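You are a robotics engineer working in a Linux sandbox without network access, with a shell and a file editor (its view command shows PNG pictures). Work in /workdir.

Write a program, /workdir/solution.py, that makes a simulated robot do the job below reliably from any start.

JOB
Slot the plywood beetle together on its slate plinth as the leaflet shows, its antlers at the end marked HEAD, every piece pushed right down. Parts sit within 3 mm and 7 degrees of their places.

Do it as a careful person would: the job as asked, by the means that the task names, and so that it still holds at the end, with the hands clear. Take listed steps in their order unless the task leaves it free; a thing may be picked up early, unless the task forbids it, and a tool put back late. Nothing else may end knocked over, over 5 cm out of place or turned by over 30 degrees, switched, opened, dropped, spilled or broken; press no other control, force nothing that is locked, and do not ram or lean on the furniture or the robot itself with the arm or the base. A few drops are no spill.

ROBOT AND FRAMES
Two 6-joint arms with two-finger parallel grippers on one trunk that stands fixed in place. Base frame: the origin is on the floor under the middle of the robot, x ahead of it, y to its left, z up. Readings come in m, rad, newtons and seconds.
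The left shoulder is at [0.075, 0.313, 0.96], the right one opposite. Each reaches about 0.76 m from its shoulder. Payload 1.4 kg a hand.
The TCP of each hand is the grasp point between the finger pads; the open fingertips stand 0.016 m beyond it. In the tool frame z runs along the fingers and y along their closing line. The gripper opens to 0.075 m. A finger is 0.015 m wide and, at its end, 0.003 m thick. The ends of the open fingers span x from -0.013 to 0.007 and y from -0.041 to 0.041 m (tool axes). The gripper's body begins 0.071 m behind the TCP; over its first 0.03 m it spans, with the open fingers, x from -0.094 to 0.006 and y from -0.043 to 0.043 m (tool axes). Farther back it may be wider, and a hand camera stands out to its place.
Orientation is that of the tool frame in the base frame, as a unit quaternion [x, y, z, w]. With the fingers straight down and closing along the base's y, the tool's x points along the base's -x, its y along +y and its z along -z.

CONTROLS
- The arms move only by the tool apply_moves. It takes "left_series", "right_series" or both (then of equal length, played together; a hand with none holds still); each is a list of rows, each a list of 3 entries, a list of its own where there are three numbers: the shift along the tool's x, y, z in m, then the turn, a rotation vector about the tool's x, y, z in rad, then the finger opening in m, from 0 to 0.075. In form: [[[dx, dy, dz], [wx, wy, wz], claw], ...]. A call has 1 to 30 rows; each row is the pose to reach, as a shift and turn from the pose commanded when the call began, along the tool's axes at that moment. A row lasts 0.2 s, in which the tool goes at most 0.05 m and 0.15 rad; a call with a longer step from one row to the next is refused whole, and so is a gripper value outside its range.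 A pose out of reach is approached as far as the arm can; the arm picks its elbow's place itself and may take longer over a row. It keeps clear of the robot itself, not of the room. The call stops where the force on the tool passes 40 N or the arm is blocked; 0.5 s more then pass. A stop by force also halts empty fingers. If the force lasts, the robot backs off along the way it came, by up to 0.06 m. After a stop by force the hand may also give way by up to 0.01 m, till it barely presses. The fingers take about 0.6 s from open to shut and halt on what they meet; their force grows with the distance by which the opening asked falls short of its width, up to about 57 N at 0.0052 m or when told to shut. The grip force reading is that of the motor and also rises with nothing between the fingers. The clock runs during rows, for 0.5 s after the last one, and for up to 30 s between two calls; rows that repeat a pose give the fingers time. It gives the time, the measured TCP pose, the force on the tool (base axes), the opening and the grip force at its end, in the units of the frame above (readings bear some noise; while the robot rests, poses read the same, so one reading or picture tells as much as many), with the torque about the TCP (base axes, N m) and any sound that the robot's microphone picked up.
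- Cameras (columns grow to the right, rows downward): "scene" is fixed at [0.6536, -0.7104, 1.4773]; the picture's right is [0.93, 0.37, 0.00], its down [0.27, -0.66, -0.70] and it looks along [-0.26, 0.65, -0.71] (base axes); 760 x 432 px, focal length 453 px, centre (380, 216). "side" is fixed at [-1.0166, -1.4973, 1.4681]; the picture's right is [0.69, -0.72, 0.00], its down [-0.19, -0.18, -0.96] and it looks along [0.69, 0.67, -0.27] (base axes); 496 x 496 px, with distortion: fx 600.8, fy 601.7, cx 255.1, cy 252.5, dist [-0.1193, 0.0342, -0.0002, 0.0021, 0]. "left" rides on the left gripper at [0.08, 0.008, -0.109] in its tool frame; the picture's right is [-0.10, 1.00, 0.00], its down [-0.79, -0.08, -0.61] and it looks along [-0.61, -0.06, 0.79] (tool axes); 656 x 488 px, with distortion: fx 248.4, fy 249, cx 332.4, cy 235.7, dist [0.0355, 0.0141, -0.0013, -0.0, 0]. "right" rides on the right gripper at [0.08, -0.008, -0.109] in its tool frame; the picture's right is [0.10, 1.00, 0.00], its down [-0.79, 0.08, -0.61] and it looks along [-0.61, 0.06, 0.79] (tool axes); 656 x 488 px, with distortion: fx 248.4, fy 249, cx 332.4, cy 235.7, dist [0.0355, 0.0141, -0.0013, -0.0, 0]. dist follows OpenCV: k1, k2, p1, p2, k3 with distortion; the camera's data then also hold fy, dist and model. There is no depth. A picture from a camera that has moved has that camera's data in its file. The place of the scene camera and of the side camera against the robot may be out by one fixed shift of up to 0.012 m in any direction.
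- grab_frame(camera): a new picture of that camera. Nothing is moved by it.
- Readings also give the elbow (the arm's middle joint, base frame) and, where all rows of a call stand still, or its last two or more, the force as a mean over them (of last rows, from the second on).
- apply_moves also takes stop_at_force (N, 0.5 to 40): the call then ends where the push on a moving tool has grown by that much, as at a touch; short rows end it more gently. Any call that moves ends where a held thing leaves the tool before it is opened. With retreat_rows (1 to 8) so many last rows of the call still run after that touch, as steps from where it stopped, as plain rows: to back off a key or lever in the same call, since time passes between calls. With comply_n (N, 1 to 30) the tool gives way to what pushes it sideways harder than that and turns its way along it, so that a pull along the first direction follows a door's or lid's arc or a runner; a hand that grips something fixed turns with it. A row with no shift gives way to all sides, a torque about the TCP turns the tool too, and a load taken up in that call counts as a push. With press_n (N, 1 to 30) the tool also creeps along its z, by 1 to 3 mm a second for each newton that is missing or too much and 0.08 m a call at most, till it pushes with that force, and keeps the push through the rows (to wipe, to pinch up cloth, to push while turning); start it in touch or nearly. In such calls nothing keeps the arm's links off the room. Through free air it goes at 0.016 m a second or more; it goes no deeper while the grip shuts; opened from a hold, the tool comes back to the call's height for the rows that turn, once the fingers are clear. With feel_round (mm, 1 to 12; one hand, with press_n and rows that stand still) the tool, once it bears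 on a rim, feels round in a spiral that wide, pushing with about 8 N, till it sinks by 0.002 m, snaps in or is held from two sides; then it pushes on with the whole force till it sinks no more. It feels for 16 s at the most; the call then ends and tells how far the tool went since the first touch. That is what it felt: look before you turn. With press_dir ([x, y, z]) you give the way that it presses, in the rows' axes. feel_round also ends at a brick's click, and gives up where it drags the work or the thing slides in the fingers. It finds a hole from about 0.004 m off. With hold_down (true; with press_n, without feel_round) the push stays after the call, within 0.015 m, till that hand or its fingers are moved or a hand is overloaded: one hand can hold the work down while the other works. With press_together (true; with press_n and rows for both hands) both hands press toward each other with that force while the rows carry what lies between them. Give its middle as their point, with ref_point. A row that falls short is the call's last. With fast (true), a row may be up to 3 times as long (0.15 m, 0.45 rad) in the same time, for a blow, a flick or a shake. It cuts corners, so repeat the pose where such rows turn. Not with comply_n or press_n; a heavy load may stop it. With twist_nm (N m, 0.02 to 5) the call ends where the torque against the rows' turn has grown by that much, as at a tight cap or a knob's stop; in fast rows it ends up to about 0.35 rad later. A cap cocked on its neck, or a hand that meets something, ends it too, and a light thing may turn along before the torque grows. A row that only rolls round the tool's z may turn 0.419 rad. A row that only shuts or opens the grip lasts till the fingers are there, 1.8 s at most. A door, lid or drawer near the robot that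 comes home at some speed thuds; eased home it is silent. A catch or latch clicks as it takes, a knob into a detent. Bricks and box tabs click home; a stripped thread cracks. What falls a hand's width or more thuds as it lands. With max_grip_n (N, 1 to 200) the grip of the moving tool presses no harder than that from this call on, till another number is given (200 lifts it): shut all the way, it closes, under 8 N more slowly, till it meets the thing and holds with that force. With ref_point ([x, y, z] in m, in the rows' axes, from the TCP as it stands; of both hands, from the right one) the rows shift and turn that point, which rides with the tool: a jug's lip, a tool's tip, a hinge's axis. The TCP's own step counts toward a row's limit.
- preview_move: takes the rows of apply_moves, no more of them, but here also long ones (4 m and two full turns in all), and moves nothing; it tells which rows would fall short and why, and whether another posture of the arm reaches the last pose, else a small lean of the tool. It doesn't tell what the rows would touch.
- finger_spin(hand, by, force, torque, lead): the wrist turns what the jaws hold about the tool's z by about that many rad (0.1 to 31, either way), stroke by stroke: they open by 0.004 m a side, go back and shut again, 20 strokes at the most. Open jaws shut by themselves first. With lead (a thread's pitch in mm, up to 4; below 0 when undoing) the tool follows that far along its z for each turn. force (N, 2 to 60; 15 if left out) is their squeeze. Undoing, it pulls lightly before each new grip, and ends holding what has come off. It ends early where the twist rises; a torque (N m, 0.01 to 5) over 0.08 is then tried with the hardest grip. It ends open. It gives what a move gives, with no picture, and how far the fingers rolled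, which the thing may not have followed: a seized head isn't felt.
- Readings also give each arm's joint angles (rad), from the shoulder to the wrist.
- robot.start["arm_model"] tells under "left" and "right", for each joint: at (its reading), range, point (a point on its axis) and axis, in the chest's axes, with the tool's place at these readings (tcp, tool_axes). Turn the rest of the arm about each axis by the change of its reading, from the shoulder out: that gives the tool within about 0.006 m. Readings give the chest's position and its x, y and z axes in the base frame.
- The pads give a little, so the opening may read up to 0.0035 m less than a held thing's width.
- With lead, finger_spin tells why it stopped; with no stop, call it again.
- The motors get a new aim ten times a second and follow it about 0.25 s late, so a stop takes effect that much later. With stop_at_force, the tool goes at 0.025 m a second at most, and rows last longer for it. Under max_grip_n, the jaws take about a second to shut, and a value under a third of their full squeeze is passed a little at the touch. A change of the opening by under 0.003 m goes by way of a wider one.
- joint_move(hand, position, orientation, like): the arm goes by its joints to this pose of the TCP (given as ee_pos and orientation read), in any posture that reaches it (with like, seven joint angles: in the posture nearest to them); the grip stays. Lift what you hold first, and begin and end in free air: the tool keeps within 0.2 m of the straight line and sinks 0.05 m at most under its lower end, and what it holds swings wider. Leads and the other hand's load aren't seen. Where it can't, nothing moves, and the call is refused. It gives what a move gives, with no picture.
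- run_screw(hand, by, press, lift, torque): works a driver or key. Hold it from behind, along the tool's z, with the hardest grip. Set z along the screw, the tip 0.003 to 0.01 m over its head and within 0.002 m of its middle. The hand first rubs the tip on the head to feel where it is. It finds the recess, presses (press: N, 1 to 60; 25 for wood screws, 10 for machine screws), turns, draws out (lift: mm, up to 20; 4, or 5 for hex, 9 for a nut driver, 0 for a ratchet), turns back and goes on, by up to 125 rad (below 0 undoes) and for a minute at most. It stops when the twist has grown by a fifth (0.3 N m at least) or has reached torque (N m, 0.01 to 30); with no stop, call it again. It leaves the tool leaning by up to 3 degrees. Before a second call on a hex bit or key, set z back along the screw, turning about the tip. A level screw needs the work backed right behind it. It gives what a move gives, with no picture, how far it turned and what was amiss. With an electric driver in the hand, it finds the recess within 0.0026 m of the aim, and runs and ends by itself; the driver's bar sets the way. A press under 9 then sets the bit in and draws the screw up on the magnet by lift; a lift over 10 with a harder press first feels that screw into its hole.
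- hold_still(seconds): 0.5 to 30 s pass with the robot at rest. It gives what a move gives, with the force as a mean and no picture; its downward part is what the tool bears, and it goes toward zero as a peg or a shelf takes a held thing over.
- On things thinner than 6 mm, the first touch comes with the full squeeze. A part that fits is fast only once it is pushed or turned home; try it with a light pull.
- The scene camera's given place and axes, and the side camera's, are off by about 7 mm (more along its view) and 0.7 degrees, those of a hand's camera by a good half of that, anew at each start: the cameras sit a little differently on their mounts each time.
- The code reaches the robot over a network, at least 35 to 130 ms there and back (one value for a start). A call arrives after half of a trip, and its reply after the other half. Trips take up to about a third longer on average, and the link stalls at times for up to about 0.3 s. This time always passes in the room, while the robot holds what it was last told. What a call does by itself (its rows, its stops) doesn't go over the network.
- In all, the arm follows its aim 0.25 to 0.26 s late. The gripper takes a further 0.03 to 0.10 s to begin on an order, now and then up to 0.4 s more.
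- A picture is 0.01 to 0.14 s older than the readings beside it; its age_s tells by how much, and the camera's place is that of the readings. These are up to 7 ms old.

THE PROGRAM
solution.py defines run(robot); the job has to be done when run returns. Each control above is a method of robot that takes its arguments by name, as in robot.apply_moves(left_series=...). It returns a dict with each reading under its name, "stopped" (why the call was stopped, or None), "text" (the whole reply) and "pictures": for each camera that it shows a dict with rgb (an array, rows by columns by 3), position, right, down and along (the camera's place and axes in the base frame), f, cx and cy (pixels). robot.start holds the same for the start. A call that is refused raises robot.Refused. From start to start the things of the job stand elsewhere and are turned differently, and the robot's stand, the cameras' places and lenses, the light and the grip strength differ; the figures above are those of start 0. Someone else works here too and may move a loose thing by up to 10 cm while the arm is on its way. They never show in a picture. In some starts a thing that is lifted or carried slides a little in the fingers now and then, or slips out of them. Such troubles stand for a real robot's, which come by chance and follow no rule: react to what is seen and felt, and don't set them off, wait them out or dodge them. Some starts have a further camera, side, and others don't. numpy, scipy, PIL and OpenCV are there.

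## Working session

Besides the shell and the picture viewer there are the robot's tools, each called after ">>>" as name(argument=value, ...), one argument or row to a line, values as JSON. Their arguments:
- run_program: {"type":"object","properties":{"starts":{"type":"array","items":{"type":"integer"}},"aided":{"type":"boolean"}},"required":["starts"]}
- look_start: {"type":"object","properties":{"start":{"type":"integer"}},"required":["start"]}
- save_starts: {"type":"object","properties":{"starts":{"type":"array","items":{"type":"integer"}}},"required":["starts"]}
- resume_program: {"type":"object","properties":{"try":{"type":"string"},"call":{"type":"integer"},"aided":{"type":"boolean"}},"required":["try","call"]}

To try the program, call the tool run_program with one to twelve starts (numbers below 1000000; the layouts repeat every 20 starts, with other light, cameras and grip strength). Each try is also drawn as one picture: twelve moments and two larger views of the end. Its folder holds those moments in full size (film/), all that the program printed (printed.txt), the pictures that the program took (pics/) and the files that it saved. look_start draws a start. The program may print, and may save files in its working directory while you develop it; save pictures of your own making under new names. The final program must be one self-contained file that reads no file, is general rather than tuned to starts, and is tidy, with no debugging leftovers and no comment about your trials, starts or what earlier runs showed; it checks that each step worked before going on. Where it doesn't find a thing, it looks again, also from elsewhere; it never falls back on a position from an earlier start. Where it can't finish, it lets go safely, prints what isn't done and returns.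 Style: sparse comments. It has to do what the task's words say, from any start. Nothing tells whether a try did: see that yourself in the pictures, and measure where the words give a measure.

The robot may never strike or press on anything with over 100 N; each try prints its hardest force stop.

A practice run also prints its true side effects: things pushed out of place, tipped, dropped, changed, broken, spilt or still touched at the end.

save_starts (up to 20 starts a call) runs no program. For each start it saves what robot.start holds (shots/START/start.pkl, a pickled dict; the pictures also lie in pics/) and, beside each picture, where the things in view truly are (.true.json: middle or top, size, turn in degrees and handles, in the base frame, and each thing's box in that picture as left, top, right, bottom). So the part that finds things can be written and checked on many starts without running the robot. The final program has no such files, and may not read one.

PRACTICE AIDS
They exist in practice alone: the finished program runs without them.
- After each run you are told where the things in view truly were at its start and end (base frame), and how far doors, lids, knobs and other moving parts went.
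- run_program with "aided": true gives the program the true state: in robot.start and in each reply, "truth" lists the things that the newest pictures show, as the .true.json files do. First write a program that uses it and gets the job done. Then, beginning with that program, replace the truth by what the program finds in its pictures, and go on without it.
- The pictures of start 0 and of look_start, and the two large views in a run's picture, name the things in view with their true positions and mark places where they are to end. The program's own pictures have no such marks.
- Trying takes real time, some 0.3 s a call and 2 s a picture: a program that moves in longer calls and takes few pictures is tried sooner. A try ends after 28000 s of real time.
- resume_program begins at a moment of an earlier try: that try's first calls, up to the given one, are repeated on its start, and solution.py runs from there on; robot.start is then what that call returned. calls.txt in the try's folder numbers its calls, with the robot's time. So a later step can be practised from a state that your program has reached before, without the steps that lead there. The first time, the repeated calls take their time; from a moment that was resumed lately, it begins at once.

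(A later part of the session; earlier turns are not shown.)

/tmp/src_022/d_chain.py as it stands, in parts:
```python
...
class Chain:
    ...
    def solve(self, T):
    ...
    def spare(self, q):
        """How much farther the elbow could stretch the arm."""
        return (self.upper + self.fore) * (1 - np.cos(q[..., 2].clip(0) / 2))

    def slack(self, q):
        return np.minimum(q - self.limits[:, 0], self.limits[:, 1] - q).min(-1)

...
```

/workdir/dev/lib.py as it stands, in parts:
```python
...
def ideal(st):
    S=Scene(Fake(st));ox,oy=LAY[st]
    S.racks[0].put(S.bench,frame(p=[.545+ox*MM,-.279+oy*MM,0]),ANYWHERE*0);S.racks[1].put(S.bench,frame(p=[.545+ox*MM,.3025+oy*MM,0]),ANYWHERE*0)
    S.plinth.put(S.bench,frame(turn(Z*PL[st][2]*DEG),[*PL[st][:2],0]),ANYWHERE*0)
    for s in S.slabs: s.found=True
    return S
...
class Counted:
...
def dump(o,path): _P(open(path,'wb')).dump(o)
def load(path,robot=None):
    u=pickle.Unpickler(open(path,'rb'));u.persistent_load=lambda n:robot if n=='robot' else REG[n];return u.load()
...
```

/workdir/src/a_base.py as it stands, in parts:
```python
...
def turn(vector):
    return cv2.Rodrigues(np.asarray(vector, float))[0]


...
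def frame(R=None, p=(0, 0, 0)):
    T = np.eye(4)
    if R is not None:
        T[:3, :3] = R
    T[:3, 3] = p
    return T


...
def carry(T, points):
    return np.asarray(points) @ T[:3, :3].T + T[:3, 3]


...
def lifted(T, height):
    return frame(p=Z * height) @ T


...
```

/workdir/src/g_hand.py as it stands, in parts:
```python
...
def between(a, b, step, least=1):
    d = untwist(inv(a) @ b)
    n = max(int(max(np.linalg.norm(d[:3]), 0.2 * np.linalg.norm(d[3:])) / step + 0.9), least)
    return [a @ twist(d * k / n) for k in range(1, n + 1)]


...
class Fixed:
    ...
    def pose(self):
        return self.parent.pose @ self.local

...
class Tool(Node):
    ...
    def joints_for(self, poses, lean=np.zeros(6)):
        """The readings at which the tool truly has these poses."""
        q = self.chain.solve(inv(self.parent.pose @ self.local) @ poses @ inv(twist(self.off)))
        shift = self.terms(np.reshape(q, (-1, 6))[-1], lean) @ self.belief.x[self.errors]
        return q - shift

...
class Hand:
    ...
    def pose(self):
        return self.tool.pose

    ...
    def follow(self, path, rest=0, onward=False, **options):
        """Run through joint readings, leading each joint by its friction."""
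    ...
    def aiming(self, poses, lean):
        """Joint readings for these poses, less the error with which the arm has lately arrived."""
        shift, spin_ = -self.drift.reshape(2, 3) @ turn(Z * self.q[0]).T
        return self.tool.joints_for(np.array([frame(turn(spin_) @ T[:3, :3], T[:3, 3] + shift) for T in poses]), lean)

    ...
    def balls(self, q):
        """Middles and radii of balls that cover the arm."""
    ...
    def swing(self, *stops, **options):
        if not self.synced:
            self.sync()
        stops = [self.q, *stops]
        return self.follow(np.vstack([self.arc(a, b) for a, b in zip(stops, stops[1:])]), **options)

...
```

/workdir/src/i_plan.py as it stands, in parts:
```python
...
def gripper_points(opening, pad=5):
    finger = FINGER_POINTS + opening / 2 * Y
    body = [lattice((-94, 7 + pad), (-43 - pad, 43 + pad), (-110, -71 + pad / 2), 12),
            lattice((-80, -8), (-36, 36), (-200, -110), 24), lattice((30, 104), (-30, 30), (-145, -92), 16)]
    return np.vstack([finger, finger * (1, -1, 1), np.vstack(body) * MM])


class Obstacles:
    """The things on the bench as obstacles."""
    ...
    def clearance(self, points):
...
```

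```bash
cd /workdir; cat runs/025_start205/log.txt | cut -c1-260 | head -20; cd dev; ./py <<'EOF'
np.set_printoptions(precision=0,suppress=True,linewidth=200,formatter={'float':lambda x:'%4.0f'%x})
for st in (208,):
    L=pickle.load(open(f'/workdir/runs/025_start{st}/exp.pkl','rb'))
    for side,k,tag,q,aim,cmd,miss in L:
        if tag=='swing': print(side,k,q*100)
        if k<5 and tag not in('swing',): print('   %5s'%tag,'lead',(cmd-aim)*1e3,'err',(q-aim)*1e3,' '.join('%5.1f'%x for x in miss/MM))
    for tag in ('full','half','two'):
        M=np.array([l[6] for l in L if l[2]==tag])/MM;E=np.array([l[3]-l[4] for l in L if l[2]==tag])*1e3;print(tag,' '.join('%.1f'%x for x in np.r_[np.sqrt((M**2).mean(0)),np.sqrt((E**2).mean(0))]))
EOF
```

```text
   2 !! apply_moves 2 the left forearm leant on something, up to 34 N stopped in row 3 (left hand): the arm was blocked (forearm on something outside); the commanded pose is now th
   5 !! apply_moves 4 the left forearm leant on something, up to 33 N stopped in row 4 (left hand): the arm was blocked (forearm on something outside); the commanded pose is now th
   8 !! apply_moves 5 the left forearm leant on something, up to 45 N hardest press of base, trunk or arm so far: 44 N stopped in row 9 (left hand): the arm was blocked (forearm on something outside); the commanded pose is
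  10 !! hold_still 6 the left forearm leant on something, up to 8 N hardest press of base, trunk or arm so far: 44 N
  13 !! apply_moves 7 the left forearm leant on something, up to 46 N hardest press of base, trunk or arm so far: 45 N stopped in row 7 (left hand): the arm was blocked (forearm on something outside); the commanded pose is
  16 !! apply_moves 8 the left forearm leant on something, up to 45 N hardest press of base, trunk or arm so far: 45 N stopped in row 9 (left hand): the arm was blocked (forearm on something outside); the commanded pose is
  18 !! apply_moves 9 the left forearm leant on something, up to 54 N hardest press of base, trunk or arm so far: 45 N stopped in row 3 (left hand): the arm was blocked (forearm on something outside); the commanded pose is
  20 !! apply_moves 10 the left forearm leant on something, up to 49 N hardest press of base, trunk or arm so far: 46 N stopped in row 3 (left hand): the arm was blocked (forearm on something outside); the commanded pose is
  21 !! apply_moves 11 the left forearm leant on something, up to 42 N hardest press of base, trunk or arm so far: 46 N stopped in row 3 (left hand): the arm was blocked (forearm on something outside); the commanded pose is
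  23 !! apply_moves 12 the left forearm leant on something, up to 47 N hardest press of base, trunk or arm so far: 47 N stopped in row 4 (left hand): the arm was blocked (forearm on something outside); the commanded pose is
  26 !! joint_move 13 the left forearm leant on something, up to 36 N hardest press of base, trunk or arm so far: 47 N
  28 !! apply_moves 14 the left forearm leant on something, up to 57 N hardest press of base, trunk or arm so far: 47 N stopped in row 5 (left hand): the force on the tool passed its limit at 40 N (the readings are from aft
  31 !! apply_moves 15 the left forearm leant on something, up to 33 N hardest press of base, trunk or arm so far: 47 N stopped in row 11 (left hand): the arm was blocked (forearm on something outside); the commanded pose i
  33 !! hold_still 16 the left forearm leant on something, up to 4 N hardest press of base, trunk or arm so far: 47 N
  36 !! apply_moves 17 the left forearm leant on something, up to 35 N hardest press of base, trunk or arm so far: 47 N stopped in row 10 (left hand): the arm was blocked (forearm on something outside); the commanded pose i
  40 !! apply_moves 18 the left forearm leant on something, up to 34 N hardest press of base, trunk or arm so far: 47 N stopped in row 10 (left hand): the arm was blocked (forearm on something outside); the commanded pose i
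  42 !! apply_moves 19 the left forearm leant on something, up to 30 N hardest press of base, trunk or arm so far: 47 N stopped in row 3 (left hand): the arm was blocked (forearm on something outside); the commanded pose is
  44 !! apply_moves 20 the left forearm leant on something, up to 37 N hardest press of base, trunk or arm so far: 47 N stopped in row 4 (left hand): the arm was blocked (forearm on something outside); the commanded pose is
  46 !! apply_moves 21 the left forearm leant on something, up to 47 N hardest press of base, trunk or arm so far: 47 N stopped in row 4 (left hand): the arm was blocked (forearm on something outside); the commanded pose is
  48 !! apply_moves 22 the left forearm leant on something, up to 45 N hardest press of base, trunk or arm so far: 47 N stopped in row 3 (left hand): the arm was blocked (forearm on something outside); the commanded pose is
left 0 [  94 -146  132  183   -3   50]
    full lead [   0    0    0    0    0    0] err [   0    0    0    0    0    0] -85.6 -373.3 216.5
    hold lead [   0    0    0    0    0    0] err [   3   -1    3  -48    0   -3] -80.7 -363.7 212.6
    half lead [   0    0    0    0    0    0] err [   0    0    0    0    0    0] -80.2 -364.7 212.8
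    half lead [   0    0    0    0    0    0] err [   0    0    0    0    0    0] -80.2 -364.7 212.8
     mid lead [   0    0    0    0    0    0] err [   0    0    0    0    0    0] -80.2 -364.7 212.8
     two lead [   0    0    0    0    0    0] err [   0    0    0    0    0    0] -80.2 -364.7 212.8
     mid lead [   0    0    0    0    0    0] err [   0    0    0    0    0    0] -80.3 -364.7 212.8
     two lead [   0    0    0    0    0    0] err [   0    0    0    0    0    0] -80.3 -364.7 212.8
left 1 [  95 -148  136  180   -9   49]
    full lead [   0    0    0    0    0    0] err [   0    0    0    0    0    0]  57.4 -361.3 243.4
    hold lead [   0    0    0    0    0    0] err [   0   -0    0    0    0    0]  56.8 -360.5 243.4
    half lead [   0    0    0    0    0    0] err [   0    0    0    0    0    0]  57.3 -361.3 243.3
    half lead [   0    0    0    0    0    0] err [   0    0    0    0    0    0]  57.3 -361.3 243.3
     mid lead [   0    0    0    0    0    0] err [   0    0    0    0    0    0]  57.3 -361.3 243.3
     two lead [   0    0    0    0    0    0] err [   0    0    0    0    0    0]  57.3 -361.3 243.3
     mid lead [   0    0    0    0    0    0] err [   0    0    0    0    0    0]  57.2 -361.3 243.3
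     two lead [   0    0    0    0    0    0] err [   0    0    0    0    0    0]  57.2 -361.3 243.3
left 2 [  95 -149  136  180   -9   49]
    full lead [   0    0    0    0    0    0] err [   0    0    0    0    0    0]  23.4 -340.0 241.9
    hold lead [   0    0    0    0    0    0] err [   0    0    0    0    0    0]  23.0 -339.3 241.9
    half lead [   0    0    0    0    0    0] err [   0    0    0    0    0    0]  23.3 -340.0 241.9
    half lead [   0    0    0    0    0    0] err [   0    0    0    0    0    0]  23.3 -340.0 241.9
     mid lead [   0    0    0    0    0    0] err [   0    0    0    0    0    0]  23.3 -340.0 241.9
     two lead [   0    0    0    0    0    0] err [   0    0    0    0    0    0]  23.3 -340.0 241.9
     mid lead [   0    0    0    0    0    0] err [   0    0    0    0    0    0]  23.3 -340.1 241.9
     two lead [   0    0    0    0    0    0] err [   0    0    0    0    0    0]  23.3 -340.1 241.9
left 3 [  95 -149  136  180   -9   49]
    full lead [   0    0    0    0    0    0] err [   0    0    0    0    0    0]   8.7 -378.0 217.8
    hold lead [   0    0    0    0    0    0] err [   0    0    0    0    0    0]   8.3 -377.2 217.8
    half lead [   0    0    0    0    0    0] err [   0    0    0    0    0    0]   8.7 -378.0 217.8
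    half lead [   0    0    0    0    0    0] err [   0    0    0    0    0    0]   8.7 -378.0 217.8
     mid lead [   0    0    0    0    0    0] err [   0    0    0    0    0    0]   8.7 -378.0 217.8
     two lead [   0    0    0    0    0    0] err [   0    0    0    0    0    0]   8.6 -378.0 217.8
     mid lead [   0    0    0    0    0    0] err [   0    0    0    0    0    0]   8.6 -378.0 217.8
     two lead [   0    0    0    0    0    0] err [   0    0    0    0    0    0]   8.6 -378.0 217.8
left 4 [  95 -149  136  180   -9   49]
    full lead [   0    0    0    0    0    0] err [   0    0    0    0    0    0] -17.7 -324.4 218.5
    hold lead [   0    0    0    0    0    0] err [   0    0    0    0    0    0] -18.0 -323.7 218.4
    half lead [   0    0    0    0    0    0] err [   0    0    0    0    0    0] -17.7 -324.4 218.5
    half lead [   0    0    0    0    0    0] err [   0    0    0    0    0    0] -17.7 -324.4 218.5
     mid lead [   0    0    0    0    0    0] err [   0    0    0    0    0    0] -17.8 -324.4 218.5
     two lead [   0    0    0    0    0    0] err [   0    0    0    0    0    0] -17.8 -324.4 218.5
     mid lead [   0    0    0    0    0    0] err [   0    0    0    0    0    0] -17.8 -324.4 218.5
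     two lead [   0    0    0    0    0    0] err [   0    0    0    0    0    0] -17.8 -324.4 218.5
left 5 [  95 -149  136  180   -9   49]
left 6 [  95 -149  137  180   -9   49]
left 7 [  95 -149  137  180   -9   49]
left 8 [  95 -149  137  180   -9   49]
left 9 [  95 -149  137  180   -9   49]
left 10 [  95 -149  137  180   -9   49]
left 11 [  95 -149  137  180   -9   50]
right 0 [-135  -43   39  150   32 -159]
    full lead [   4   13    9   -7    8    7] err [   2    3    3    1    2    3]   1.3   2.4  -2.8
    hold lead [   4   13    9   -7    8    7] err [   2    4    3    2    2    3]   1.4   2.4  -2.7
    half lead [   4   13    9   -7    8    7] err [   1   -3   14   -6   -1    3]   0.1   2.2  -2.2
    half lead [   4   13    9   -7    8    7] err [  -2   -1   11   -2   -2   -5]  -1.9   2.1  -2.8
     mid lead [   4   13   10   -7    8    7] err [   0    8    7   -5    0   -3]  -4.4  -0.9   3.9
     two lead [   4    5    3   -2    7   10] err [  -1   -1    2   -3    1    2]  -0.2  -0.2  -0.4
     mid lead [   4   13   10   -7    8    7] err [   1   -7   27  -20   -1    1]  -3.9  -1.1   6.2
     two lead [   3   20  -17   12    8    6] err [   1   -1  -11    9   -3    2]   0.7  -0.5   3.2
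right 1 [-144  -38   39  138  -27  148]
    full lead [   4   13   10   -7    8    7] err [   0    1   -1    4    2   -1]   0.3   1.0  -0.5
    hold lead [   4   13   10   -7    8    7] err [   0    1    1    3    2   -1]   0.4   1.1  -0.7
    half lead [   4   13   10   -7    8    7] err [   1   -2    8   -4    2    1]   0.5   1.1  -1.5
    half lead [   4   13   10   -7    8    7] err [   2   -1    0    0   -2   -2]   0.7   0.3   0.2
     mid lead [   4   13   10   -7    8    7] err [   0    6  -13   12   -0    1]  -4.7  -0.3   8.3
     two lead [   4    6   22  -19    8    6] err [   1   -2   20  -15   -2   -5]  -0.0   2.1  -4.6
     mid lead [   4   13   10   -7    8    7] err [  -0    2   35  -16    1   -5]  -5.4   5.3  -2.5
     two lead [   5   10  -25    9    7   12] err [  -1   -4   -3   -5   -1    0]  -0.0  -2.7   2.7
right 2 [-144  -41   44  142   30 -159]
    full lead [   4   13    9   -7    8    7] err [   1    1   -1    7   -3   -3]   0.0   1.5  -0.6
    hold lead [   4   13    9   -7    8    7] err [   1    2   -1    7   -3   -3]   0.1   1.5  -0.7
    half lead [   4   13    9   -7    8    7] err [   2   -2   14  -11   -6   -2]   0.2   0.9  -2.9
    half lead [   4   13    9   -7    8    7] err [   0   -0   -1    3   -2   -5]  -0.1   0.1   0.4
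     mid lead [   4   13    9   -7    8    7] err [  -0    4   -1   -3    4   -0]  -4.1  -1.9   6.6
     two lead [   5    9   10   -4    4    7] err [   0   -3   12   -4   -8   -2]  -1.3   1.8  -2.1
     mid lead [   4   13    9   -7    8    7] err [  -1   -1   15   -6   -0    1]  -5.7   1.1   4.3
     two lead [   6   13   -5   -1    8    6] err [   2   -5    8   -3    2   -1]   1.5   1.1   0.1
right 3 [-136  -42   41  141   44 -140]
    full lead [   4   13    9   -7    8    7] err [  -0   -3   13   -6   -5   -1]  -1.3   1.3  -2.1
    hold lead [   4   13    9   -7    8    7] err [  -0   -3   13   -7   -5   -1]  -1.2   1.3  -2.2
    half lead [   4   13    9   -7    8    7] err [  -1    1   -5    4   -3   -4]  -0.9  -0.7   1.0
    half lead [   4   13    9   -7    8    7] err [  -2   -6   16  -11   -1   -1]  -1.2   0.4  -1.2
     mid lead [   4   13    9   -7    8    7] err [  -1   -7   17   -9   -4   -4]  -5.9  -1.4   7.2
     two lead [   5   19   -8    2   12   11] err [   1    8   -9   12   -1   -1]  -0.2   1.8  -2.2
     mid lead [   4   13    9   -7    8    7] err [   1    7   -2    3   -1   -3]  -4.4  -1.1   5.2
     two lead [   4    5   12  -10    9   10] err [   1    1   10   -8   -3    7]   0.0   1.4  -3.4
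right 4 [-127  -47   46  148   18 -166]
    full lead [   4   13    9   -7    8    7] err [   1   -0    8   -2   -0    2]   0.2   1.9  -2.0
    hold lead [   4   13    9   -7    8    7] err [   2    0    7   -2   -2    2]   0.5   1.9  -2.0
    half lead [   4   13    9   -7    8    7] err [   0   -4   17  -11   -1    2]  -0.2   1.3  -2.5
    half lead [   4   13    9   -7    8    7] err [   1    1    6    0    2    2]   0.2   2.1  -2.1
     mid lead [   4   13    9   -7    8    7] err [  -0    5   19   -9    2   -2]  -4.8   1.2   1.5
     two lead [   5    8   -9    2    6    9] err [  -1   -1   -5    3    1    3]  -0.4  -0.5   1.2
     mid lead [   4   13    9   -7    8    7] err [   2    2    7   -6   -1   -1]  -3.1  -1.5   6.7
     two lead [   2   11    2   -1    9    8] err [   0   -5   -1    2   -3    5]   0.2  -0.5   2.9
right 5 [-125  -48   51  139  -44  154]
right 6 [-132  -48   63  151   72 -165]
right 7 [-142  -69   91  122   45 -140]
right 8 [-145  -86  121  123  -65  174]
right 9 [-139  -84  135  119   40  130]
right 10 [-130 -116  172  112  -32  171]
full 37.0 227.7 164.1 0.8 1.4 4.4 3.1 1.8 1.9
half 36.5 227.1 163.9 0.7 1.9 6.3 4.3 2.1 1.9
two 36.5 227.1 163.9 0.9 2.4 4.8 4.6 2.4 1.8
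```

View /workdir/runs/025_start205/film.png

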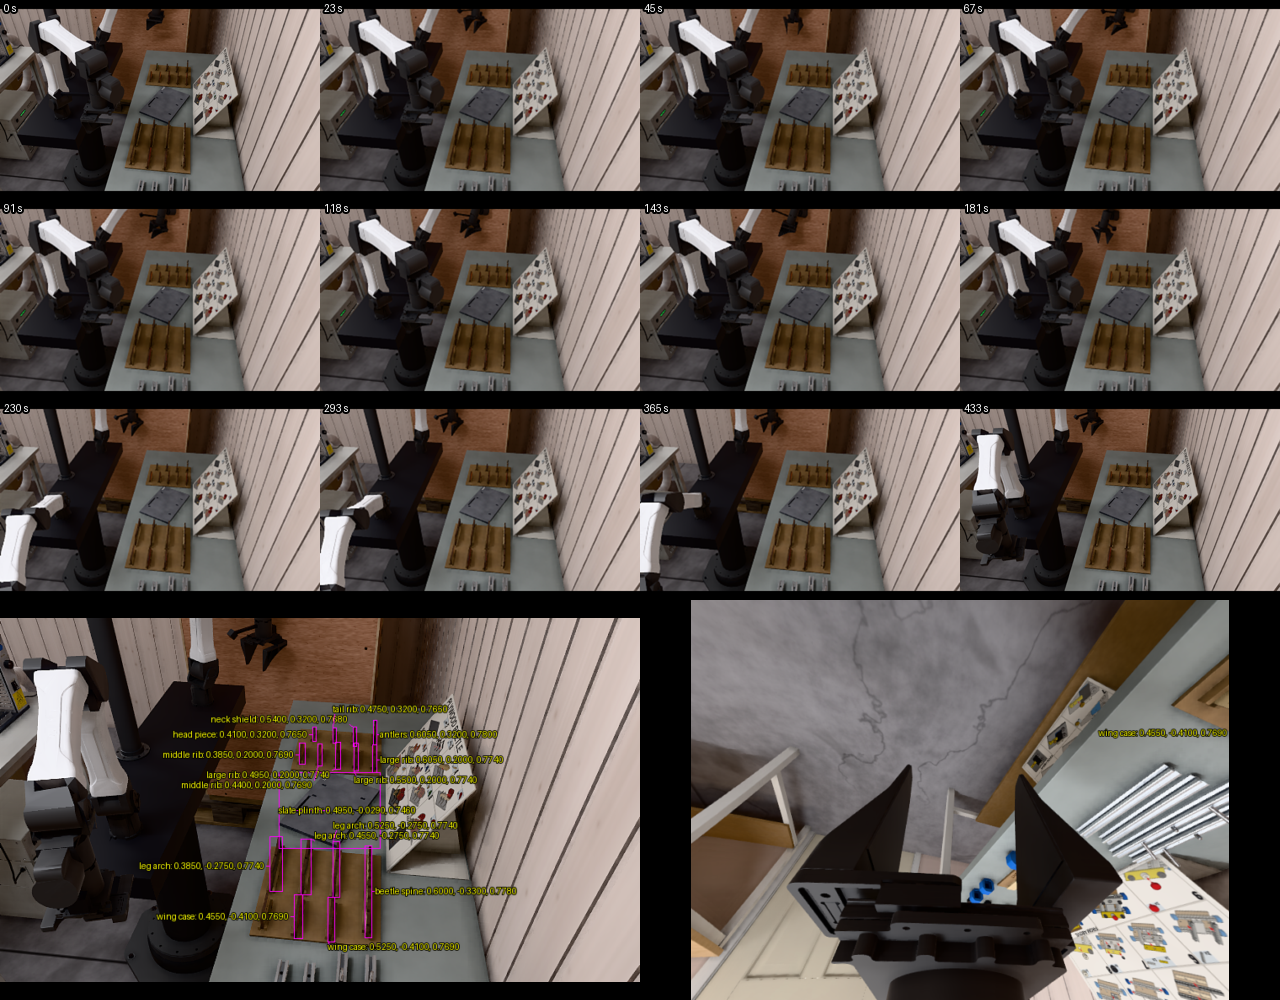

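```bash
cd /workdir; grep -l -E 'leant|outside' runs/*/log.txt runs/*/printed.txt 2>/dev/null; cd dev; ./py <<'EOF'
import glob
S=ideal(5);h=S.hands[0]
for st in (205,208):
  L=pickle.load(open(f'/workdir/runs/025_start{st}/exp.pkl','rb'))
  for l in L[:100:18]:
    if l[0]=='left':
        b,r=h.balls(l[3]);print(st,l[3],'ball y+r',(b[:,1]+r).round(3)[3:], 'wrist',b[7].round(3))
# how far out the arms went in whole runs
for r in sorted(glob.glob('/workdir/runs/024_*')):
    best=[0,0]
    for f in sorted(glob.glob(r+'/k*.pkl'))[::2]:
        K,hh,pic,tag=load(f)
        for i,h in enumerate(K.hands):
            b,rr=h.balls(h.q);best[i]=max(best[i],(b[:,1]*h.outward+rr).max())
    print(r[-3:],np.round(best,3),[round(k.pose[1,3],3) for k in K.scene.racks])
for st in range(20):
    S=ideal(st);o=[]
    for h in S.hands:
        b,rr=h.balls(h.q);o.append((b[:,1]*h.outward+rr).max())
    print(st,LAY[st],np.round(o,3),S.hands[0].pose[:3,3].round(3))
h=S.hands[0]
for x,y,z,pitch,yaw in SURVEY+[(0.25,0.48,0.97,0,0),(0.28,0.45,0.99,0,0)]:
    b,rr=h.balls(h.chain.solve(frame(turn(Z*yaw*DEG)@turn(-Y*pitch*DEG)@DOWN,(x,y,z))));print((b[:,1]+rr).max().round(3))
EOF
```

```text
runs/025_start205/log.txt
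runs/025_start208/log.txt
205 [ 0.74 -1.12  1.11  1.66 -0.04  0.52] ball y+r [0.45 0.49 0.53 0.57 0.62 0.61 0.56 0.59 0.59 0.64 0.61 0.58 0.56] wrist [0.35 0.56 1.2 ]
205 [ 0.69 -0.97  0.98  1.72  0.08 -1.04] ball y+r [0.46 0.5  0.54 0.58 0.62 0.61 0.54 0.58 0.62 0.61 0.61 0.53 0.47] wrist [0.39 0.57 1.17]
205 [ 0.64 -0.83  0.86  1.71  0.08  0.03] ball y+r [0.47 0.51 0.55 0.59 0.62 0.62 0.56 0.59 0.6  0.64 0.61 0.56 0.52] wrist [0.42 0.57 1.15]
205 [ 0.66 -0.86  0.95  1.71  0.26 -0.82] ball y+r [0.47 0.51 0.55 0.59 0.63 0.62 0.56 0.59 0.62 0.63 0.61 0.53 0.48] wrist [0.41 0.57 1.14]
205 [ 0.72 -0.93  1.14  1.72  0.05  0.29] ball y+r [0.47 0.51 0.56 0.6  0.64 0.62 0.54 0.57 0.59 0.63 0.62 0.57 0.54] wrist [0.38 0.58 1.12]
205 [ 0.8  -1.04  1.41  1.55  0.   -1.44] ball y+r [0.47 0.51 0.55 0.59 0.64 0.62 0.52 0.56 0.62 0.59 0.61 0.53 0.49] wrist [0.33 0.58 1.1 ]
208 [ 0.94 -1.46  1.32  1.83 -0.03  0.5 ] ball y+r [0.39 0.45 0.49 0.55 0.6  0.59 0.52 0.56 0.56 0.61 0.59 0.54 0.51] wrist [0.24 0.54 1.26]
208 [ 0.95 -1.49  1.36  1.8  -0.09  0.49] ball y+r [0.39 0.44 0.49 0.54 0.59 0.59 0.52 0.55 0.56 0.6  0.58 0.53 0.51] wrist [0.23 0.54 1.25]
208 [ 0.95 -1.49  1.36  1.8  -0.09  0.49] ball y+r [0.39 0.44 0.49 0.54 0.59 0.59 0.52 0.55 0.56 0.6  0.58 0.53 0.51] wrist [0.23 0.54 1.25]
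208 [ 0.95 -1.49  1.37  1.8  -0.09  0.49] ball y+r [0.39 0.44 0.49 0.54 0.59 0.59 0.52 0.55 0.56 0.6  0.58 0.53 0.51] wrist [0.23 0.54 1.25]
208 [ 0.95 -1.49  1.37  1.8  -0.09  0.49] ball y+r [0.39 0.44 0.49 0.54 0.59 0.59 0.52 0.55 0.56 0.6  0.58 0.53 0.51] wrist [0.23 0.54 1.25]
208 [ 0.95 -1.49  1.37  1.8  -0.09  0.49] ball y+r [0.39 0.44 0.49 0.54 0.59 0.59 0.52 0.55 0.56 0.6  0.58 0.53 0.51] wrist [0.23 0.54 1.25]
200 [0.49 0.57] [np.float64(-0.264), np.float64(0.317)]
201 [0.45 0.57] [np.float64(-0.318), np.float64(0.263)]
205 [0.45 0.57] [np.float64(-0.315), np.float64(0.266)]
207 [0.52 0.57] [np.float64(-0.231), np.float64(0.35)]
208 [0.41 0.52] [np.float64(-0.339), np.float64(0.241)]
216 [0.57 0.49] [np.float64(-0.319), np.float64(0.261)]
217 [0.49 0.56] [np.float64(-0.321), np.float64(0.26)]
219 [0.49 0.57] [np.float64(-0.275), np.float64(0.306)]
0 (0, 0) [0.63 0.53] [0.3  0.55 0.96]
1 (0, -50) [0.61 0.61] [0.33 0.52 0.96]
2 (-50, 0) [0.57 0.53] [0.25 0.48 0.98]
3 (-150, 0) [0.57 0.33] [0.24 0.48 0.98]
4 (-200, 0) [0.35 0.33] [0.33 0.21 0.96]
5 (-50, -50) [0.55 0.33] [0.26 0.46 0.99]
6 (-150, 50) [0.35 0.33] [0.32 0.24 0.95]
7 (-50, 50) [0.59 0.33] [0.22 0.5  1.01]
8 (-50, -50) [0.55 0.34] [0.26 0.46 1.01]
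9 (-50, 50) [0.59 0.51] [0.23 0.5  0.99]
10 (-50, 50) [0.66 0.33] [0.28 0.57 0.95]
11 (-100, 0) [0.34 0.33] [0.35 0.19 0.95]
12 (0, 50) [0.58 0.51] [0.23 0.49 1.01]
13 (-100, 50) [0.66 0.5 ] [0.27 0.58 0.95]
14 (-150, 0) [0.34 0.33] [0.35 0.18 0.95]
15 (-100, 0) [0.34 0.33] [0.28 0.17 0.99]
16 (-50, -50) [0.54 0.56] [0.27 0.45 0.95]
17 (-50, -50) [0.56 0.34] [0.26 0.47 0.95]
18 (-100, 0) [0.34 0.33] [0.37 0.21 0.95]
19 (0, 0) [0.57 0.52] [0.24 0.48 0.99]
0.345
0.347
0.336
0.333
0.443
0.326
0.567
0.537
```

View /workdir/shots/5/pics/000_scene.png

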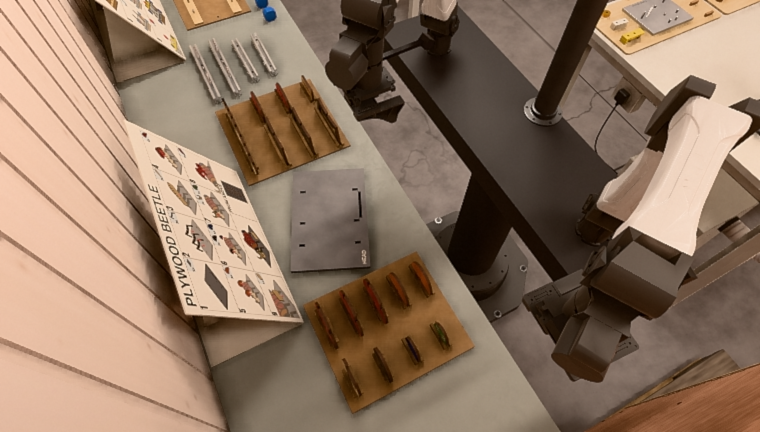

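```bash
cd /workdir/dev; grep -c 'right' ../runs/025_start205/log.txt ../runs/025_start208/log.txt;  grep 'right' ../runs/025_start205/log.txt | head -3 | cut -c1-250; ./py <<'EOF'
for st in (205,208):
    L=[l for l in pickle.load(open(f'/workdir/runs/025_start{st}/exp.pkl','rb')) if l[0]=='right']
    for k in sorted({l[1] for l in L}):
        E=[l for l in L if l[1]==k];R=turn(Z*E[0][3][0])
        print(st,k,'%.2f'%E[0][3][2],' '.join(l[2][0]+'('+' '.join('%4.1f'%x for x in (l[6]-(l[2]=='swing')*.03*Z)@R/MM)+')' for l in E if l[2] in('swing','full','half','two')))
EOF
```

```text
../runs/025_start205/log.txt:0
../runs/025_start208/log.txt:0
205 0 0.41 s( 0.1 -2.1  2.0) f(-1.7 -0.8 -3.3) h(-0.5 -1.0 -0.6) h(-2.1 -0.1 -3.9) t( 0.1  0.4  0.0) t( 1.4  0.9  1.0)
205 1 0.37 s( 4.7  1.0  2.8) f(-1.4  0.2 -3.7) h(-2.4  2.8 -4.8) h(-0.7  2.3 -0.1) t(-0.1  0.5  1.9) t(-0.1 -0.6  3.7)
205 2 0.45 s( 0.0  0.5 -1.5) f(-0.6  2.8 -0.2) h(-3.5  0.5 -5.2) h(-2.4  0.2 -2.5) t(-3.2 -2.1 -3.6) t( 0.9 -1.0  3.0)
205 3 0.49 s(-2.5 -1.2 -4.1) f(-0.6 -0.2  0.2) h(-3.9 -0.5 -6.6) h( 0.0  0.8 -1.1) t( 0.3 -1.8 -1.0) t( 1.8 -1.4  3.9)
205 4 0.46 s( 1.8 -2.5 -1.3) f(-1.2 -0.6 -0.3) h( 0.3  0.5  1.4) h(-2.0  0.1 -3.9) t(-2.5  0.7 -5.2) t(-0.4  1.6  0.5)
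205 5 0.54 s(-0.7 -0.7 -0.6) f( 0.5  3.1 -1.4) h(-3.2 -0.2 -3.7) h(-1.9 -0.3 -3.5) t(-0.2 -0.6 -0.2) t( 0.8  0.9  0.7)
205 6 0.62 s(-2.3 -0.5 -3.7) f(-0.2 -0.1 -0.6) h(-3.8  0.9 -3.3) h(-0.1  3.0  0.5) t(-1.7  1.0  0.1) t( 1.1 -0.8  2.5)
205 7 0.89 s( 0.4  1.9 -4.2) f(-0.1 -0.3 -1.0) h(-2.2 -1.2 -3.7) h(-0.2 -1.2 -0.2) t(-2.9  0.3 -0.2) t(-0.6 -0.3 -1.6)
205 8 1.22 s(-3.1  2.4 -4.4) f(-1.9  0.6  0.4) h(-1.9 -0.1 -1.2) h(-2.0 -0.4 -3.0) t(-1.1 -0.5  0.5) t( 0.7 -0.1  0.9)
205 9 1.35 s(-1.0 -1.9 -3.8) f(-0.1 -1.3 -1.6) h(-0.4 -1.3 -0.2) h(-0.6 -0.5 -0.0) t(-2.0 -0.8 -0.8) t(-1.4  0.8  0.1)
205 10 1.73 s(-2.8 -1.8 -1.6) f(-0.7 -0.2 -1.1) h(-1.9 -0.7 -2.1) h(-1.3 -1.2 -0.6) t(-0.2  0.9 -0.9) t(-2.7  0.4  0.4)
208 0 0.39 s( 2.7  1.2  1.6) f(-2.0  1.8 -2.8) h(-2.1  0.6 -2.2) h(-2.5 -1.4 -2.8) t( 0.1 -0.2 -0.4) t( 0.6  0.5  3.2)
208 1 0.39 s( 3.1  1.3  1.6) f(-0.9  0.5 -0.5) h(-1.0  0.7 -1.5) h(-0.2  0.7  0.2) t(-2.0  0.3 -4.6) t( 2.6 -0.4  2.7)
208 2 0.44 s( 0.6  0.6  1.4) f(-1.5  0.2 -0.6) h(-0.9  0.3 -2.9) h(-0.1 -0.1  0.4) t(-2.0 -1.1 -2.1) t(-0.9  1.7  0.1)
208 3 0.41 s( 0.9  0.0 -2.4) f(-1.6 -1.0 -2.1) h( 0.5 -1.0  1.0) h(-0.6 -1.1 -1.2) t(-1.8  0.2 -2.2) t(-1.4  0.3 -3.4)
208 4 0.46 s(-0.6 -1.1 -1.7) f(-1.7  0.8 -2.0) h(-1.3  0.2 -2.5) h(-2.0  0.8 -2.1) t( 0.4 -0.6  1.2) t( 0.5  0.0  2.9)
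208 5 0.51 s( 2.6 -1.5  7.0) f(-1.9  0.7 -4.1) h(-0.6 -0.1  0.2) h(-0.9  0.7 -1.6) t(-1.1 -0.8 -2.0) t(-0.4  1.0 -3.1)
208 6 0.63 s(-4.6  1.1 -5.5) f(-1.4 -0.2 -0.9) h(-0.7 -0.2 -0.6) h( 0.2 -1.6  0.1) t(-0.9 -0.3 -0.3) t( 1.0 -0.9  0.0)
208 7 0.91 s(-1.5 -0.5 -4.4) f(-2.8  0.2 -2.5) h(-2.1 -0.7 -3.1) h(-1.2  0.4  0.2) t( 0.1 -0.3 -1.6) t( 1.1 -0.6  0.9)
208 8 1.21 s(-1.1  2.4 -3.8) f( 0.6  0.2 -0.3) h(-1.3 -0.7 -0.8) h(-2.1  0.8 -4.0) t(-1.0 -0.0  1.7) t(-2.2 -0.4 -1.1)
208 9 1.35 s(-3.9 -1.0 -3.5) f(-1.1  0.7 -0.4) h(-0.9 -0.4 -0.5) h(-1.5 -0.5 -0.7) t( 0.6 -0.3  0.2) t(-1.3 -0.6 -0.8)
208 10 1.72 s(-0.9 -1.8 -0.7) f(-2.2  0.1 -1.3) h(-1.8  0.4 -2.5) h(-0.7  0.5 -1.6) t(-0.5  0.0  0.5) t(-4.6 -0.8 -1.2)
```

```bash
cd /workdir; cat > solution.py <<'EOF'
import sys; sys.path.insert(0,'/workdir/dev')
from lib import *
VAR={'A':[20,15,10,5,0],'B':[20,15,10,6,3.5,2,1,.4,0],'C':[20,15,10,8.5,7,5.5,4,2.5,1,0],'D':[20,10,0],'E':[20,15,10,9,8,7,6,5,4,3.5,3,2.5,2,1.5,1,.5,0]}
def run(robot):
    robot=Counted(robot);K=Job(robot);L=[];rng=np.random.default_rng(0);room=Obstacles(ideal(0))
    for h in K.hands:
        k=0;h.swing(h.chain.solve(frame(DOWN,(.33,.3*h.outward,1.0))))
        while k<12:
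            G=frame(turn(Y*rng.uniform(-.3,.1))@turn(Z*rng.uniform(-1.6,1.6))@turn(Y*rng.uniform(-.3,.3))@DOWN,(rng.uniform(.42,.6),.25*h.outward,.89))
            q=h.tool.joints_for(np.array([G,lifted(G,.03)]))
            if h.chain.spare(q).min()<.008 or h.chain.slack(q).min()<.1 or room.clearance(carry(G,gripper_points(.075)))<.029: continue
            k+=1
            if not h.swing(q[1],rest=1): return
            for tag in list(rng.permutation(list(VAR)))*2:
                hs=np.array(VAR[tag])*MM;start=lifted(G,hs[0])
                a,b=h.aiming([start,G],0*h.q);sense=np.where(b-a<-.001,-1,1);extra=sense*(RUN_IN-np.abs(b-a)).clip(0)
                path=h.aiming([lifted(G,z) for z in hs],sense)-np.outer(hs/hs[0],extra)
                back=h.tool.joints_for(np.array(between(h.pose,start,.01)))[:-1]
                if not h.follow([*back,path[0],*path],rest=1): return
                L.append((h.side,k,str(tag),h.q.copy(),h.aim.copy(),h.command.copy(),(h.pose-G)[:3,3]))
            pickle.dump(L,open('exp.pkl','wb'))
        h.swing(h.chain.solve(frame(DOWN,(.3,.4*h.outward,1.0))))
EOF
cd dev; ./py <<'EOF'
sys.path.insert(0,'/workdir');from toy import Toy
os.chdir('/tmp');import solution;solution.run(Toy(0));L=pickle.load(open('exp.pkl','rb'));print(len(L));print([(l[2],l[3][2].round(2),l[6]/MM) for l in L[::21]])
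EOF
```

```text
240
[('E', np.float64(1.6), array([-0.04,  0.05, -0.01])), ('C', np.float64(0.79), array([-0.05,  0.06,  0.  ])), ('E', np.float64(1.07), array([-0.04,  0.05, -0.  ])), ('D', np.float64(1.45), array([-0.06,  0.06, -0.03])), ('B', np.float64(0.71), array([-0.04,  0.05,  0.03])), ('E', np.float64(1.22), array([-0.06,  0.07, -0.03])), ('C', np.float64(1.59), array([-0.06,  0.04, -0.02])), ('A', np.float64(0.86), array([-0.06,  0.05, -0.  ])), ('D', np.float64(1.36), array([-0.04,  0.04, -0.  ])), ('C', np.float64(1.0), array([-0.07,  0.05, -0.01])), ('C', np.float64(0.7), array([-0.06,  0.05,  0.03])), ('A', np.float64(0.95), array([-0.06,  0.04, -0.01]))]
```

>>> run_program(
  starts=[200,219],
  aided=true,
)

```text
start 200: the program ran to its end; ended at 799 s after 270 calls; force stops 0; side effects: none; picture: runs/026_start200/film.png
truly, at the start (base frame, m): slate plinth middle [0.522, 0.025, 0.746], turned -163.0 degrees; leg arch middle [0.435, -0.225, 0.774], turned -90.0 degrees; leg arch middle [0.505, -0.225, 0.774], turned -90.0 degrees; leg arch middle [0.575, -0.225, 0.774], turned -90.0 degrees; beetle spine middle [0.65, -0.28, 0.778], turned -90.0 degrees; antlers middle [0.655, 0.37, 0.78], turned -90.0 degrees; head piece middle [0.46, 0.37, 0.765], turned -90.0 degrees; neck shield middle [0.59, 0.37, 0.768], turned -90.0 degrees; middle rib middle [0.435, 0.25, 0.769], turned -90.0 degrees; large rib middle [0.545, 0.25, 0.774], turned -90.0 degrees; large rib middle [0.6, 0.25, 0.774], turned -90.0 degrees; large rib middle [0.655, 0.25, 0.774], turned -90.0 degrees; middle rib middle [0.49, 0.25, 0.769], turned -90.0 degrees; tail rib middle [0.525, 0.37, 0.765], turned -90.0 degrees; wing case middle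 [0.505, -0.36, 0.769], turned -90.0 degrees; wing case middle [0.575, -0.36, 0.769], turned -90.0 degrees
truly, at the end (base frame, m): slate plinth middle [0.522, 0.025, 0.746], turned -163.0 degrees; leg arch middle [0.435, -0.225, 0.774], turned -90.0 degrees; leg arch middle [0.505, -0.225, 0.774], turned -90.0 degrees; leg arch middle [0.575, -0.225, 0.774], turned -90.0 degrees; beetle spine middle [0.65, -0.28, 0.778], turned -90.0 degrees; antlers middle [0.655, 0.37, 0.78], turned -90.0 degrees; head piece middle [0.46, 0.37, 0.765], turned -90.0 degrees; neck shield middle [0.59, 0.37, 0.768], turned -90.0 degrees; middle rib middle [0.435, 0.25, 0.769], turned -90.0 degrees; large rib middle [0.545, 0.25, 0.774], turned -90.0 degrees; large rib middle [0.6, 0.25, 0.774], turned -90.0 degrees; large rib middle [0.655, 0.25, 0.774], turned -90.0 degrees; middle rib middle [0.49, 0.25, 0.769], turned -90.0 degrees; tail rib middle [0.525, 0.37, 0.765], turned -90.0 degrees; wing case middle [0.505, -0.36, 0.769], turned -90.0 degrees; wing case middle [0.575, -0.36, 0.769], turned -90.0 degrees

start 219: the program ran to its end; ended at 802 s after 270 calls; force stops 0; side effects: none; picture: runs/026_start219/film.png
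truly, at the start (base frame, m): slate plinth middle [0.522, 0.07, 0.746], turned -165.0 degrees; leg arch middle [0.435, -0.225, 0.774], turned -90.0 degrees; leg arch middle [0.505, -0.225, 0.774], turned -90.0 degrees; leg arch middle [0.575, -0.225, 0.774], turned -90.0 degrees; beetle spine middle [0.65, -0.28, 0.778], turned -90.0 degrees; antlers middle [0.655, 0.37, 0.78], turned -90.0 degrees; head piece middle [0.46, 0.37, 0.765], turned -90.0 degrees; neck shield middle [0.59, 0.37, 0.768], turned -90.0 degrees; middle rib middle [0.435, 0.25, 0.769], turned -90.0 degrees; large rib middle [0.545, 0.25, 0.774], turned -90.0 degrees; large rib middle [0.6, 0.25, 0.774], turned -90.0 degrees; large rib middle [0.655, 0.25, 0.774], turned -90.0 degrees; middle rib middle [0.49, 0.25, 0.769], turned -90.0 degrees; tail rib middle [0.525, 0.37, 0.765], turned -90.0 degrees; wing case middle [0.505, -0.36, 0.769], turned -90.0 degrees; wing case middle [0.575, -0.36, 0.769], turned -90.0 degrees
truly, at the end (base frame, m): slate plinth middle [0.522, 0.07, 0.746], turned -165.0 degrees; leg arch middle [0.435, -0.225, 0.774], turned -90.0 degrees; leg arch middle [0.505, -0.225, 0.774], turned -90.0 degrees; leg arch middle [0.575, -0.225, 0.774], turned -90.0 degrees; beetle spine middle [0.65, -0.28, 0.778], turned -90.0 degrees; antlers middle [0.655, 0.37, 0.78], turned -90.0 degrees; head piece middle [0.46, 0.37, 0.765], turned -90.0 degrees; neck shield middle [0.59, 0.37, 0.768], turned -90.0 degrees; middle rib middle [0.435, 0.25, 0.769], turned -90.0 degrees; large rib middle [0.545, 0.25, 0.774], turned -90.0 degrees; large rib middle [0.6, 0.25, 0.774], turned -90.0 degrees; large rib middle [0.655, 0.25, 0.774], turned -90.0 degrees; middle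 rib middle [0.49, 0.25, 0.769], turned -90.0 degrees; tail rib middle [0.525, 0.37, 0.765], turned -90.0 degrees; wing case middle [0.505, -0.36, 0.769], turned -90.0 degrees; wing case middle [0.575, -0.36, 0.769], turned -90.0 degrees
```

```bash
cd /workdir/dev; cat ../runs/026*/log.txt | head -5 | cut -c1-200; ./py <<'EOF'
for st in (200,219):
    L=pickle.load(open(f'/workdir/runs/026_start{st}/exp.pkl','rb'))
    for side in ('left','right'):
      for tag in 'ABCDE':
        E=[l for l in L if l[0]==side and l[2]==tag]
        M=np.array([l[6]@turn(Z*l[3][0]) for l in E])/MM;J=np.array([(l[3]-l[4])*np.sign(l[5]-l[4]) for l in E])*1e3
        print(st,side[0],tag,len(E),'mean',M.mean(0).round(1),'sd',M.std(0).round(1),'joint over',J.mean(0).round(1),'sd',J.std(0).round(1))
EOF
```

```text
200 l A 24 mean [-1.2  0.7 -1.2] sd [0.7 0.9 1.5] joint over [ 1.5 -1.6  4.4  0.5 -1.6  0.5] sd [1.3 3.4 5.3 4.7 2.8 2.9]
200 l B 24 mean [-1.1  1.  -1.1] sd [0.7 0.8 0.9] joint over [ 1.8 -1.   3.5 -0.2 -0.5  1.6] sd [1.3 2.9 4.3 4.1 2.9 1.8]
200 l C 24 mean [-1.   0.7 -1.1] sd [0.5 0.6 1.2] joint over [ 1.6 -1.1  1.5 -1.5 -1.5  0.5] sd [0.9 3.8 6.1 5.2 2.3 2. ]
200 l D 24 mean [-1.   0.3 -1. ] sd [0.9 1.  2.4] joint over [ 0.6 -1.7  4.1  0.8 -1.4  0.7] sd [1.9 3.4 6.9 5.2 2.3 2.1]
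200 l E 24 mean [-1.1  0.9 -1.1] sd [0.4 0.8 0.7] joint over [ 2.  -1.2  1.5 -1.8 -2.2  0.7] sd [1.3 4.1 6.9 5.6 2.9 2.1]
200 r A 24 mean [-0.4 -0.2 -0.6] sd [0.6 0.5 0.7] joint over [-0.3  0.3  0.6 -0.4 -0.8  0.8] sd [1.1 4.2 5.5 4.3 2.2 2.5]
200 r B 24 mean [-0.6  0.2 -0.9] sd [0.5 0.5 1.1] joint over [ 0.4  0.   1.2 -0.4 -0.6  1.1] sd [1.3 3.2 5.  3.9 2.3 2.2]
200 r C 24 mean [-0.6 -0.  -0.8] sd [0.6 0.5 0.8] joint over [ 0.2 -0.7  1.7  0.1 -1.1  0.2] sd [1.4 3.4 6.3 5.2 2.  2.2]
200 r D 24 mean [-0.2 -0.1  0.3] sd [0.9 0.7 1.5] joint over [-0.5 -2.5  0.2 -0.1 -0.2  1.9] sd [1.6 4.2 7.1 5.5 2.  2.6]
200 r E 24 mean [-0.4  0.  -0.5] sd [0.6 0.5 1. ] joint over [ 0.1  0.3 -0.7 -2.  -0.6  0.1] sd [1.2 3.9 6.3 4.6 2.2 2.3]
219 l A 24 mean [-0.7  0.  -1.3] sd [0.7 0.5 1.6] joint over [ 0.1  0.   2.5  0.7 -0.3 -1. ] sd [1.4 3.  5.1 4.2 2.3 2.3]
219 l B 24 mean [-0.7  0.2 -1.6] sd [0.4 0.4 1.4] joint over [ 0.8 -0.4  3.4  1.8 -1.7 -1.1] sd [1.  3.1 5.2 4.5 2.6 1.4]
219 l C 24 mean [-0.8  0.1 -1.4] sd [0.4 0.5 1.3] joint over [ 0.2 -1.1  4.7  2.4 -0.2 -1.4] sd [0.7 2.1 4.  4.2 2.6 2.3]
219 l D 24 mean [-0.3 -0.3 -0.7] sd [0.8 0.5 2.9] joint over [-0.8 -3.5  1.7  1.  -0.2 -0.2] sd [1.2 5.8 5.8 5.2 1.9 2. ]
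219 l E 24 mean [-0.8  0.3 -1.1] sd [0.4 0.5 1.2] joint over [ 1.  -0.8  2.7  0.3 -1.6 -0.5] sd [1.  2.8 4.  3.5 3.  2.5]
219 r A 24 mean [-0.3  0.1 -0.6] sd [0.4 0.6 0.8] joint over [-0.2 -0.7  1.3  0.8  0.7  0.1] sd [1.3 3.2 5.2 4.2 2.7 2.1]
219 r B 24 mean [-0.6  0.  -0.9] sd [0.5 0.5 0.9] joint over [-0.3 -0.9  2.3  0.8  0.4 -0.3] sd [1.  3.4 5.  4.3 2.2 3. ]
219 r C 24 mean [-0.3  0.1 -0.5] sd [0.4 0.5 0.9] joint over [-0.4 -0.6  0.9  0.1  1.4 -0.2] sd [0.9 2.7 2.8 2.3 2.2 2.2]
219 r D 24 mean [ 0.1 -0.2 -0.1] sd [0.6 0.6 1.4] joint over [-0.8 -2.4  1.6  2.2  0.3  2.7] sd [1.1 3.5 6.  4.5 1.8 1.6]
219 r E 24 mean [-0.4  0.2 -0.7] sd [0.4 0.6 0.8] joint over [ 0.1 -0.2  0.7 -0.2  0.5  0.1] sd [1.  3.8 5.8 4.5 2.9 2.3]cat: '../runs/026*/log.txt': No such file or directory
```

```bash
cd /workdir; grep -h 'seated?' runs/024_start2{00,07,08,16,17,05,19}/log.txt | awk '{print $(NF-1), $NF, $3}' | sort -n | head -24 | tr '\n' ';'; echo; cd dev; ./py <<'EOF'
for st in (200,219):
    L=pickle.load(open(f'/workdir/runs/026_start{st}/exp.pkl','rb'))
    for side in ('left','right'):
        M=np.array([[l[6]@turn(Z*l[3][0]) for l in L if l[0]==side and l[1]==k and l[2] in 'BCE'] for k in range(1,13)])/MM
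        print(st,side,'between',M.mean(1).std(0),'within',np.sqrt(M.var(1,ddof=1).mean(0)))
EOF
```

```text
0.00 0 name;0.07 115 antlers;0.09 164 antlers;0.10 67 antlers;0.14 80 antlers;0.44 48 head;0.46 183 spine;0.46 202 wing;0.46 23 head;0.46 27 head;0.48 67 wing;0.49 104 wing;0.49 23 middle;0.49 24 neck;0.49 78 leg;0.50 112 leg;0.50 18 middle;0.50 29 neck;0.50 63 wing;0.51 82 wing;0.51 84 large;0.52 153 wing;0.52 21 neck;0.52 23 neck;
200 left between [0.2  0.37 0.53] within [0.56 0.71 0.89]
200 right between [0.22 0.33 0.56] within [0.58 0.44 0.9 ]
219 left between [0.22 0.31 0.81] within [0.39 0.41 1.13]
219 right between [0.25 0.32 0.55] within [0.41 0.44 0.78]
```

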